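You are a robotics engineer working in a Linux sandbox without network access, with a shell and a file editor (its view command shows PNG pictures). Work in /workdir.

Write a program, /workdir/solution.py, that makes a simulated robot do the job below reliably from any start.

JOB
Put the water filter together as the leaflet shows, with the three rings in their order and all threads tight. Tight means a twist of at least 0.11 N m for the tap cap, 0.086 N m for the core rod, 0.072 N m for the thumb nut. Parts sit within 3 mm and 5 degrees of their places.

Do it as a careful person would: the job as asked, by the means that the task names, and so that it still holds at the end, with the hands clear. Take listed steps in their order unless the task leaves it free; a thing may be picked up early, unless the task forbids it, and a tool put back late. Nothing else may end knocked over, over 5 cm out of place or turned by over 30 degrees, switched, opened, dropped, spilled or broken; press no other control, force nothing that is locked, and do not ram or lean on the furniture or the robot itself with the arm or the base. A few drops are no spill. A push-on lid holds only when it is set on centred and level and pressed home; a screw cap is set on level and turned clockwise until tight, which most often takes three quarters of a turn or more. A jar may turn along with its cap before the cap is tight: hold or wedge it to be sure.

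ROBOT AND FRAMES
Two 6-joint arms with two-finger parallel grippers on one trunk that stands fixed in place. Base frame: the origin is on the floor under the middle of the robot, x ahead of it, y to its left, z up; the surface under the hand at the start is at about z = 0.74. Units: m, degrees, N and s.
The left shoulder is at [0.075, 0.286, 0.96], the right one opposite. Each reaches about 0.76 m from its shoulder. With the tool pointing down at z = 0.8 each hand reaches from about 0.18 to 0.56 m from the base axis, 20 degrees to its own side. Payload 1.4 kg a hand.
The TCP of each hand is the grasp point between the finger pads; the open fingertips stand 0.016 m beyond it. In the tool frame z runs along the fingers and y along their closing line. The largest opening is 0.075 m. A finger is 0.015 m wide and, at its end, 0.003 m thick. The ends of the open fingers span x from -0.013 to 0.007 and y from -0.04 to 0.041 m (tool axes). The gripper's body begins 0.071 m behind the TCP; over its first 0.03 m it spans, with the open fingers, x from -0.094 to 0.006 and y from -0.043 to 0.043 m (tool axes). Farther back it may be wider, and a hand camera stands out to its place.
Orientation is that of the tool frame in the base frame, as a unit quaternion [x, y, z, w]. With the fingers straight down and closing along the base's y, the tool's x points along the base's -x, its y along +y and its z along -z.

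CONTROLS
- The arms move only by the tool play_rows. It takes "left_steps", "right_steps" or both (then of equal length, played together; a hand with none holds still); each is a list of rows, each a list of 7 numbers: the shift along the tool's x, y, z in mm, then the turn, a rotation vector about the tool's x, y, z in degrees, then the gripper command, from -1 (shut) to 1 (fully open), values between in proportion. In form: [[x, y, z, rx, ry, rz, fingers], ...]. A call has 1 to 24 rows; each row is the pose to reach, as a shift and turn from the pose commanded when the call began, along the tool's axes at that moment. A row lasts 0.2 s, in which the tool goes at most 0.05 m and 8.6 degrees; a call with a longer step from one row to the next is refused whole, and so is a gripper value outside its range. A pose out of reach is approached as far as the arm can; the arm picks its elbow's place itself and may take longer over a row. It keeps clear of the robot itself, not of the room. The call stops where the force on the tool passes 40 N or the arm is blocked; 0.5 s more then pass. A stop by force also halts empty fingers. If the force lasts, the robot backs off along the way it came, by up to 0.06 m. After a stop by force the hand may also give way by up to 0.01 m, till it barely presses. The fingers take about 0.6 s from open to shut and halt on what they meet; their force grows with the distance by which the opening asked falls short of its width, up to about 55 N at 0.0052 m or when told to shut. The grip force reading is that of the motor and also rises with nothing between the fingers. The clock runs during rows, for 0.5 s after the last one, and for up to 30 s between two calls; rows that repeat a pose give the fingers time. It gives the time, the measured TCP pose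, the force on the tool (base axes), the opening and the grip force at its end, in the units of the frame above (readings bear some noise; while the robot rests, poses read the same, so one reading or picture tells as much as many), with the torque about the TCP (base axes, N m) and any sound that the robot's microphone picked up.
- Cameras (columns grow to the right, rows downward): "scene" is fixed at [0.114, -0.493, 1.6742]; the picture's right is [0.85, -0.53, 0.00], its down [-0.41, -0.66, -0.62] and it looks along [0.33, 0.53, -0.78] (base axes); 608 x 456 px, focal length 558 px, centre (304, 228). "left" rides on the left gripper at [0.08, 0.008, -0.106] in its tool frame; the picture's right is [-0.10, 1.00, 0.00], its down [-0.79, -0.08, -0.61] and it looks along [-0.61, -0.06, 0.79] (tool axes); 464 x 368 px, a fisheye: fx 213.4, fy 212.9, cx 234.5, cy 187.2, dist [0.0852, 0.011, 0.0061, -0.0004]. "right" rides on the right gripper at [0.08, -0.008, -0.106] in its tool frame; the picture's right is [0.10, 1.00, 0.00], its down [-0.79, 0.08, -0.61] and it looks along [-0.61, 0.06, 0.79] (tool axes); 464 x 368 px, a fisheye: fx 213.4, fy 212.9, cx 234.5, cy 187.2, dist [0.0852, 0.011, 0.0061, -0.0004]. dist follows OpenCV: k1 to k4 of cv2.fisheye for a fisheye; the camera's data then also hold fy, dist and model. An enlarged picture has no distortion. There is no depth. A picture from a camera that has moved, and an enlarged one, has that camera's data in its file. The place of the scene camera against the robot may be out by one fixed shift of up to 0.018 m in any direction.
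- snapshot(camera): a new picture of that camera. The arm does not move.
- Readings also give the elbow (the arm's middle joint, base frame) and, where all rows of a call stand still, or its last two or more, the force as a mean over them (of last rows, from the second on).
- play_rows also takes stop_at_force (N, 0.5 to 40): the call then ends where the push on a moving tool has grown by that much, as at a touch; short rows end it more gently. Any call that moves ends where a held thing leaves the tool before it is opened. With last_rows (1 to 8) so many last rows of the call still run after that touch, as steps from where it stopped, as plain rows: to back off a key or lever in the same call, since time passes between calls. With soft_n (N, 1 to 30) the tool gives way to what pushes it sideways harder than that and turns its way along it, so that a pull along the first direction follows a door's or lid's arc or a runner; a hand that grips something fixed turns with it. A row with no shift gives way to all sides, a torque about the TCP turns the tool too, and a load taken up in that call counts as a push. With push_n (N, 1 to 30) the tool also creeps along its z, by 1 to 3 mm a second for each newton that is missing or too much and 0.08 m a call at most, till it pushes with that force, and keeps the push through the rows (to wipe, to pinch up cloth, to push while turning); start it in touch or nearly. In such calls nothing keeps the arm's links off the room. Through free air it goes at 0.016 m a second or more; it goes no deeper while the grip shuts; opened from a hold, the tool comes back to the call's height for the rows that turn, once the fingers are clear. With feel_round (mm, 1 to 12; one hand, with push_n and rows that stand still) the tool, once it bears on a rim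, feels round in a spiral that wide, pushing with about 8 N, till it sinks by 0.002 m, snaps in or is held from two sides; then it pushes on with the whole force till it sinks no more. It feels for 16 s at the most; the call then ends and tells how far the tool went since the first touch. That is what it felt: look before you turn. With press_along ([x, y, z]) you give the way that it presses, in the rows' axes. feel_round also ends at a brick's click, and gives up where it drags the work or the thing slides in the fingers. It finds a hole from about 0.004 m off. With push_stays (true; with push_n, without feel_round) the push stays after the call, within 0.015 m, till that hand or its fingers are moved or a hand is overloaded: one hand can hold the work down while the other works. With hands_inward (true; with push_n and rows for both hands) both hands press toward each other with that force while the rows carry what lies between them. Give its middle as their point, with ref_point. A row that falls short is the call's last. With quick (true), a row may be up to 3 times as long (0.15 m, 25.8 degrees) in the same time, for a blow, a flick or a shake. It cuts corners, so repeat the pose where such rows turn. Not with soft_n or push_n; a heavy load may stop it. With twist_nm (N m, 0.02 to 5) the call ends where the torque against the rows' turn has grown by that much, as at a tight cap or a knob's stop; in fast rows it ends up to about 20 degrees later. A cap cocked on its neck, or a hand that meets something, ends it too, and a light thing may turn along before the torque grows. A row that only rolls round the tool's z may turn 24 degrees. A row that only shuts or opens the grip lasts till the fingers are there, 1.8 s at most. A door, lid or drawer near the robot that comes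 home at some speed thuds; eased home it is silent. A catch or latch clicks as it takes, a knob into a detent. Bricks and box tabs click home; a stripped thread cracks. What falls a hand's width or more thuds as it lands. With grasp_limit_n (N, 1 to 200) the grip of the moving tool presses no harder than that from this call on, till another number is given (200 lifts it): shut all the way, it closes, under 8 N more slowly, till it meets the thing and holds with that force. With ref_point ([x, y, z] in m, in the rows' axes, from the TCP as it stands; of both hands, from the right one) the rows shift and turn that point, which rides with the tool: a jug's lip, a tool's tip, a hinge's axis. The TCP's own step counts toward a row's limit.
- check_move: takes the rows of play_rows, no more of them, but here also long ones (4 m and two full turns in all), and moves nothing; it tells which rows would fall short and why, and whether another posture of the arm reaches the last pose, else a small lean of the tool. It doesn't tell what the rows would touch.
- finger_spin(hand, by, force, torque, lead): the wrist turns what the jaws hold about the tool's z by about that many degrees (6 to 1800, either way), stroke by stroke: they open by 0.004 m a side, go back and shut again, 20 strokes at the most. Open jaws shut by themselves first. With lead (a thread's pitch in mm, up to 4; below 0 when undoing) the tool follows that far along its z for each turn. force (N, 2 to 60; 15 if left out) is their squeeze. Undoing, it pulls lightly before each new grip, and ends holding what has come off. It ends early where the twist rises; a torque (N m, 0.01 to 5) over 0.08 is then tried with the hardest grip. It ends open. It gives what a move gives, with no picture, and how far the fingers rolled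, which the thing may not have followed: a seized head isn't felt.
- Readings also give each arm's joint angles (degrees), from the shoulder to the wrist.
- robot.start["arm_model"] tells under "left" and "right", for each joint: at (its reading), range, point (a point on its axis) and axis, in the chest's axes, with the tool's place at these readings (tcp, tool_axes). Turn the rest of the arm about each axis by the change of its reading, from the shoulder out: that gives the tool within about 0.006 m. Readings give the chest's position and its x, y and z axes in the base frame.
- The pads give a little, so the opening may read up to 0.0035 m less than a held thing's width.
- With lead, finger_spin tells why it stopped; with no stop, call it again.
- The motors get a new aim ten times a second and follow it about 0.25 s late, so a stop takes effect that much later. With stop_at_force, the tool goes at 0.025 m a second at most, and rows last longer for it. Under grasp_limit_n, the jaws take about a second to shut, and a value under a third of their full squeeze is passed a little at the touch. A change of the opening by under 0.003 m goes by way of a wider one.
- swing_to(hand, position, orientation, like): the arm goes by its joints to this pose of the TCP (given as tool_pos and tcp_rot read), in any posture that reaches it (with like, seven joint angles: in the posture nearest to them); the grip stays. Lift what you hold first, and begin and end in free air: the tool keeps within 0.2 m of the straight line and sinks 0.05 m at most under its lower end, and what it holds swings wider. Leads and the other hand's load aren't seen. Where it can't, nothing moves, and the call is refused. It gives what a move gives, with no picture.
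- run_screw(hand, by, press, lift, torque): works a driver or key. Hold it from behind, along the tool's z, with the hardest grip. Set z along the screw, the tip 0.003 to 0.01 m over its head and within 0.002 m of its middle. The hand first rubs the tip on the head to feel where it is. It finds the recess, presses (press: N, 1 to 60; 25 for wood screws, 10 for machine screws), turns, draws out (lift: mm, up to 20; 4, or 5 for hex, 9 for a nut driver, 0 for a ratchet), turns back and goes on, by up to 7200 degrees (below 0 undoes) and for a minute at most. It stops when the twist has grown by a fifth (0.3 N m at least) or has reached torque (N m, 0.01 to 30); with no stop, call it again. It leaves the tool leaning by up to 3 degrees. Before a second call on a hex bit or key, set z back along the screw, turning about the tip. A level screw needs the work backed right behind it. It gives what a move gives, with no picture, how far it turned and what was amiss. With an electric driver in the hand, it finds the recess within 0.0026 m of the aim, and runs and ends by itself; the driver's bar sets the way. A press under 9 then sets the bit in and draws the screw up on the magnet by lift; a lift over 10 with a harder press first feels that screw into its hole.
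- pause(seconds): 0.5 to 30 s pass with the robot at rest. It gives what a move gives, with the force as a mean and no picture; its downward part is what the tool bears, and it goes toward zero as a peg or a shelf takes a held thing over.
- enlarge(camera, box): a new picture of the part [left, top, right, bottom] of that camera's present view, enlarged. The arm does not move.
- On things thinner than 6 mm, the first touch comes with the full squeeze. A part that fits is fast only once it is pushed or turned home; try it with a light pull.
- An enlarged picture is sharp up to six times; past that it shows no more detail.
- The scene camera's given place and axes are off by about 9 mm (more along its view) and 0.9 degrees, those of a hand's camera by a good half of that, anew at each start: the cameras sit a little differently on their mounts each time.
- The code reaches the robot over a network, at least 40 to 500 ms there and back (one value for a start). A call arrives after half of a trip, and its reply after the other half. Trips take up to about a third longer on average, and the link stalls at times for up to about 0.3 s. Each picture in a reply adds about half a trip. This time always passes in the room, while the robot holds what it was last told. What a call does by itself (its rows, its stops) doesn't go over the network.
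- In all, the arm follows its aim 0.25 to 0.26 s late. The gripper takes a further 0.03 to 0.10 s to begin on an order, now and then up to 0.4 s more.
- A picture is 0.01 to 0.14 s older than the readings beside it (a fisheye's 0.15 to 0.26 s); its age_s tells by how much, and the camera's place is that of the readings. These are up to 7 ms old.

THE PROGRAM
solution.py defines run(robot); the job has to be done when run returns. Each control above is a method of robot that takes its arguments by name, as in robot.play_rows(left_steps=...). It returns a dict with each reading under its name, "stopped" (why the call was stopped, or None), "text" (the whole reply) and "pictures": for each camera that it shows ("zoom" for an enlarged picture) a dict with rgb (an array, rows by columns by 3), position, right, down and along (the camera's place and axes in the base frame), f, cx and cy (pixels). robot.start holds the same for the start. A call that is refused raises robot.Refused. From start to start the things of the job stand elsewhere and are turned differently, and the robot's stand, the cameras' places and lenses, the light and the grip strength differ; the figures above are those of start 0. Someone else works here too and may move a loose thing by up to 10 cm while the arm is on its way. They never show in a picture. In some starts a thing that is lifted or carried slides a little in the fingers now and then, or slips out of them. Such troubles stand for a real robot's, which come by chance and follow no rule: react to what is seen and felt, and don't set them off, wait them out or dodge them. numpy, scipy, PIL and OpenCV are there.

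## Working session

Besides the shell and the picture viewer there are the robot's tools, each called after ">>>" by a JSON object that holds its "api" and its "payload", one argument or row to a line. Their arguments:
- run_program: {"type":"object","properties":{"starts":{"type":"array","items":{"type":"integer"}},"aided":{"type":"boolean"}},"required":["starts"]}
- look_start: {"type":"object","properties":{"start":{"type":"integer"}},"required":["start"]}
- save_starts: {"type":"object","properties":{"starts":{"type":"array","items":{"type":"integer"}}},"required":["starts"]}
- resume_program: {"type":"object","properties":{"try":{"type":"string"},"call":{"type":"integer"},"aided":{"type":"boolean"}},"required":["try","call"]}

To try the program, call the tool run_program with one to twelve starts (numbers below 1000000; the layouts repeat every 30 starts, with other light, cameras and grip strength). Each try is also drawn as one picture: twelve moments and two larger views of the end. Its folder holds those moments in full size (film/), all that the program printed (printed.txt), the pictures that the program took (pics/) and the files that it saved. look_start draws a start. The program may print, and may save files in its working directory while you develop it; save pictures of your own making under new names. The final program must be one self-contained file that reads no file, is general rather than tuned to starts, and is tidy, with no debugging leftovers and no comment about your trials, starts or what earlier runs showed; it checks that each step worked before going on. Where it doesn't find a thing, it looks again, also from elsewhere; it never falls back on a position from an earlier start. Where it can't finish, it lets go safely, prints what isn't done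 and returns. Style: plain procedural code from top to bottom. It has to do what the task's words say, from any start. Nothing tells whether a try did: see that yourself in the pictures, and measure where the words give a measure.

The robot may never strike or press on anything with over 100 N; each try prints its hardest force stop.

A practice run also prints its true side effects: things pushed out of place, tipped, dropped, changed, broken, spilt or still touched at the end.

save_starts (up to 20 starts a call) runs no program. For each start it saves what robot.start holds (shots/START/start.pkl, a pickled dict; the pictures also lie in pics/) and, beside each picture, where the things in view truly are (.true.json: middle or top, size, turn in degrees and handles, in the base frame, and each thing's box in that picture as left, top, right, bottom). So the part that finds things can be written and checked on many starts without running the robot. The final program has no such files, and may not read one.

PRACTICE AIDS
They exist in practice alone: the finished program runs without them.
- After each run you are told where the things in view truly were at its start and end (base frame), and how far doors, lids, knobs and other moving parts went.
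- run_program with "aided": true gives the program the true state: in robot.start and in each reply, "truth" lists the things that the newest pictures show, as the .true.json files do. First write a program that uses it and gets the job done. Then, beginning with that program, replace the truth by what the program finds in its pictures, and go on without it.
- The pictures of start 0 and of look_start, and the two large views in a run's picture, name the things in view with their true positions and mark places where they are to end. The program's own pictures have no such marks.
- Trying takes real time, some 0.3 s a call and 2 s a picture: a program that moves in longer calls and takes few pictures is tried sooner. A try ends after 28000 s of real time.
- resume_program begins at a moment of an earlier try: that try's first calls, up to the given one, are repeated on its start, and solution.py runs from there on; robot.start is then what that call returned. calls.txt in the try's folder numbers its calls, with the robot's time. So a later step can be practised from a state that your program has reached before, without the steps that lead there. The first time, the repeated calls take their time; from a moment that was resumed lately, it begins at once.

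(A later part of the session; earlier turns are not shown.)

View /tmp/mis.png

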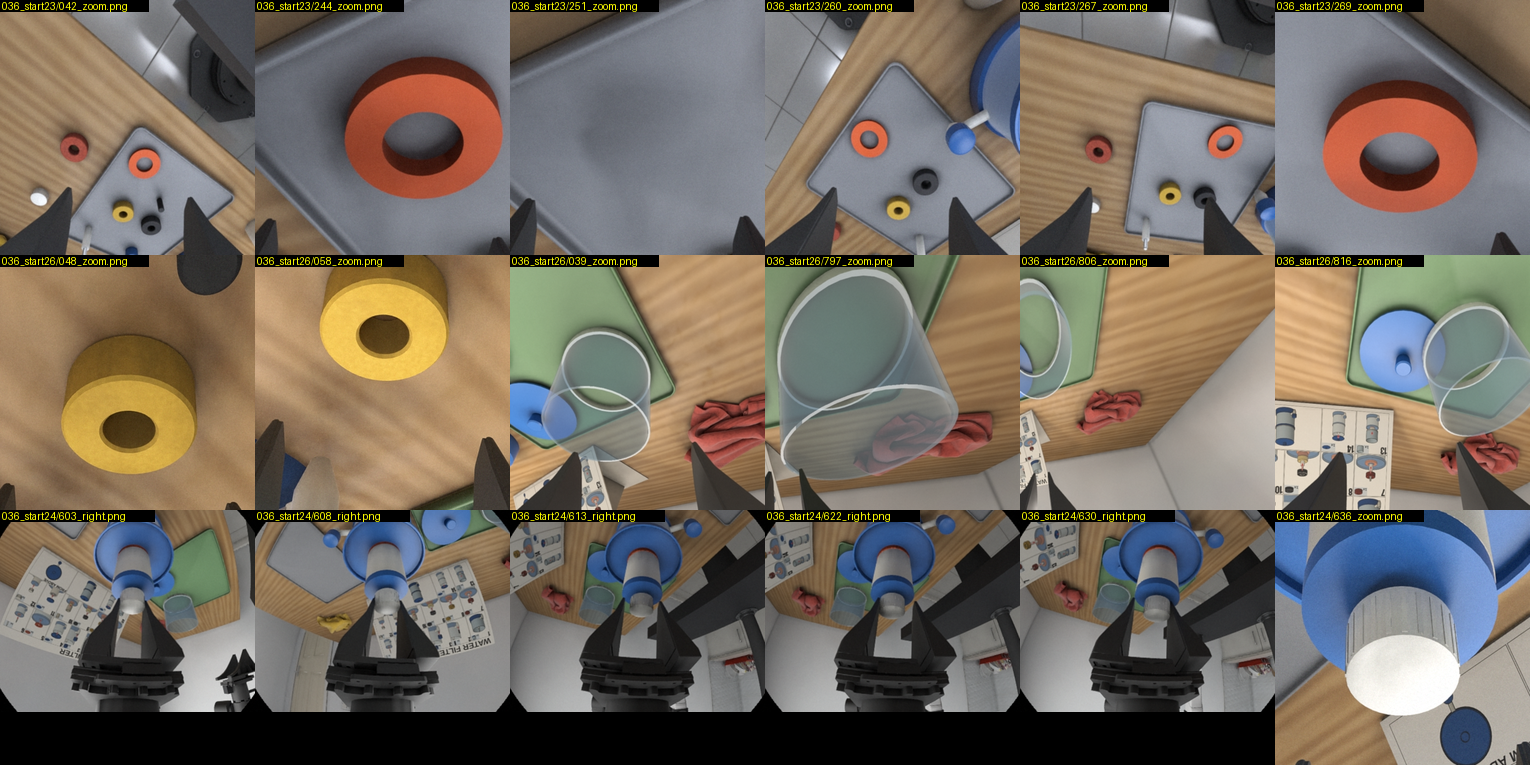

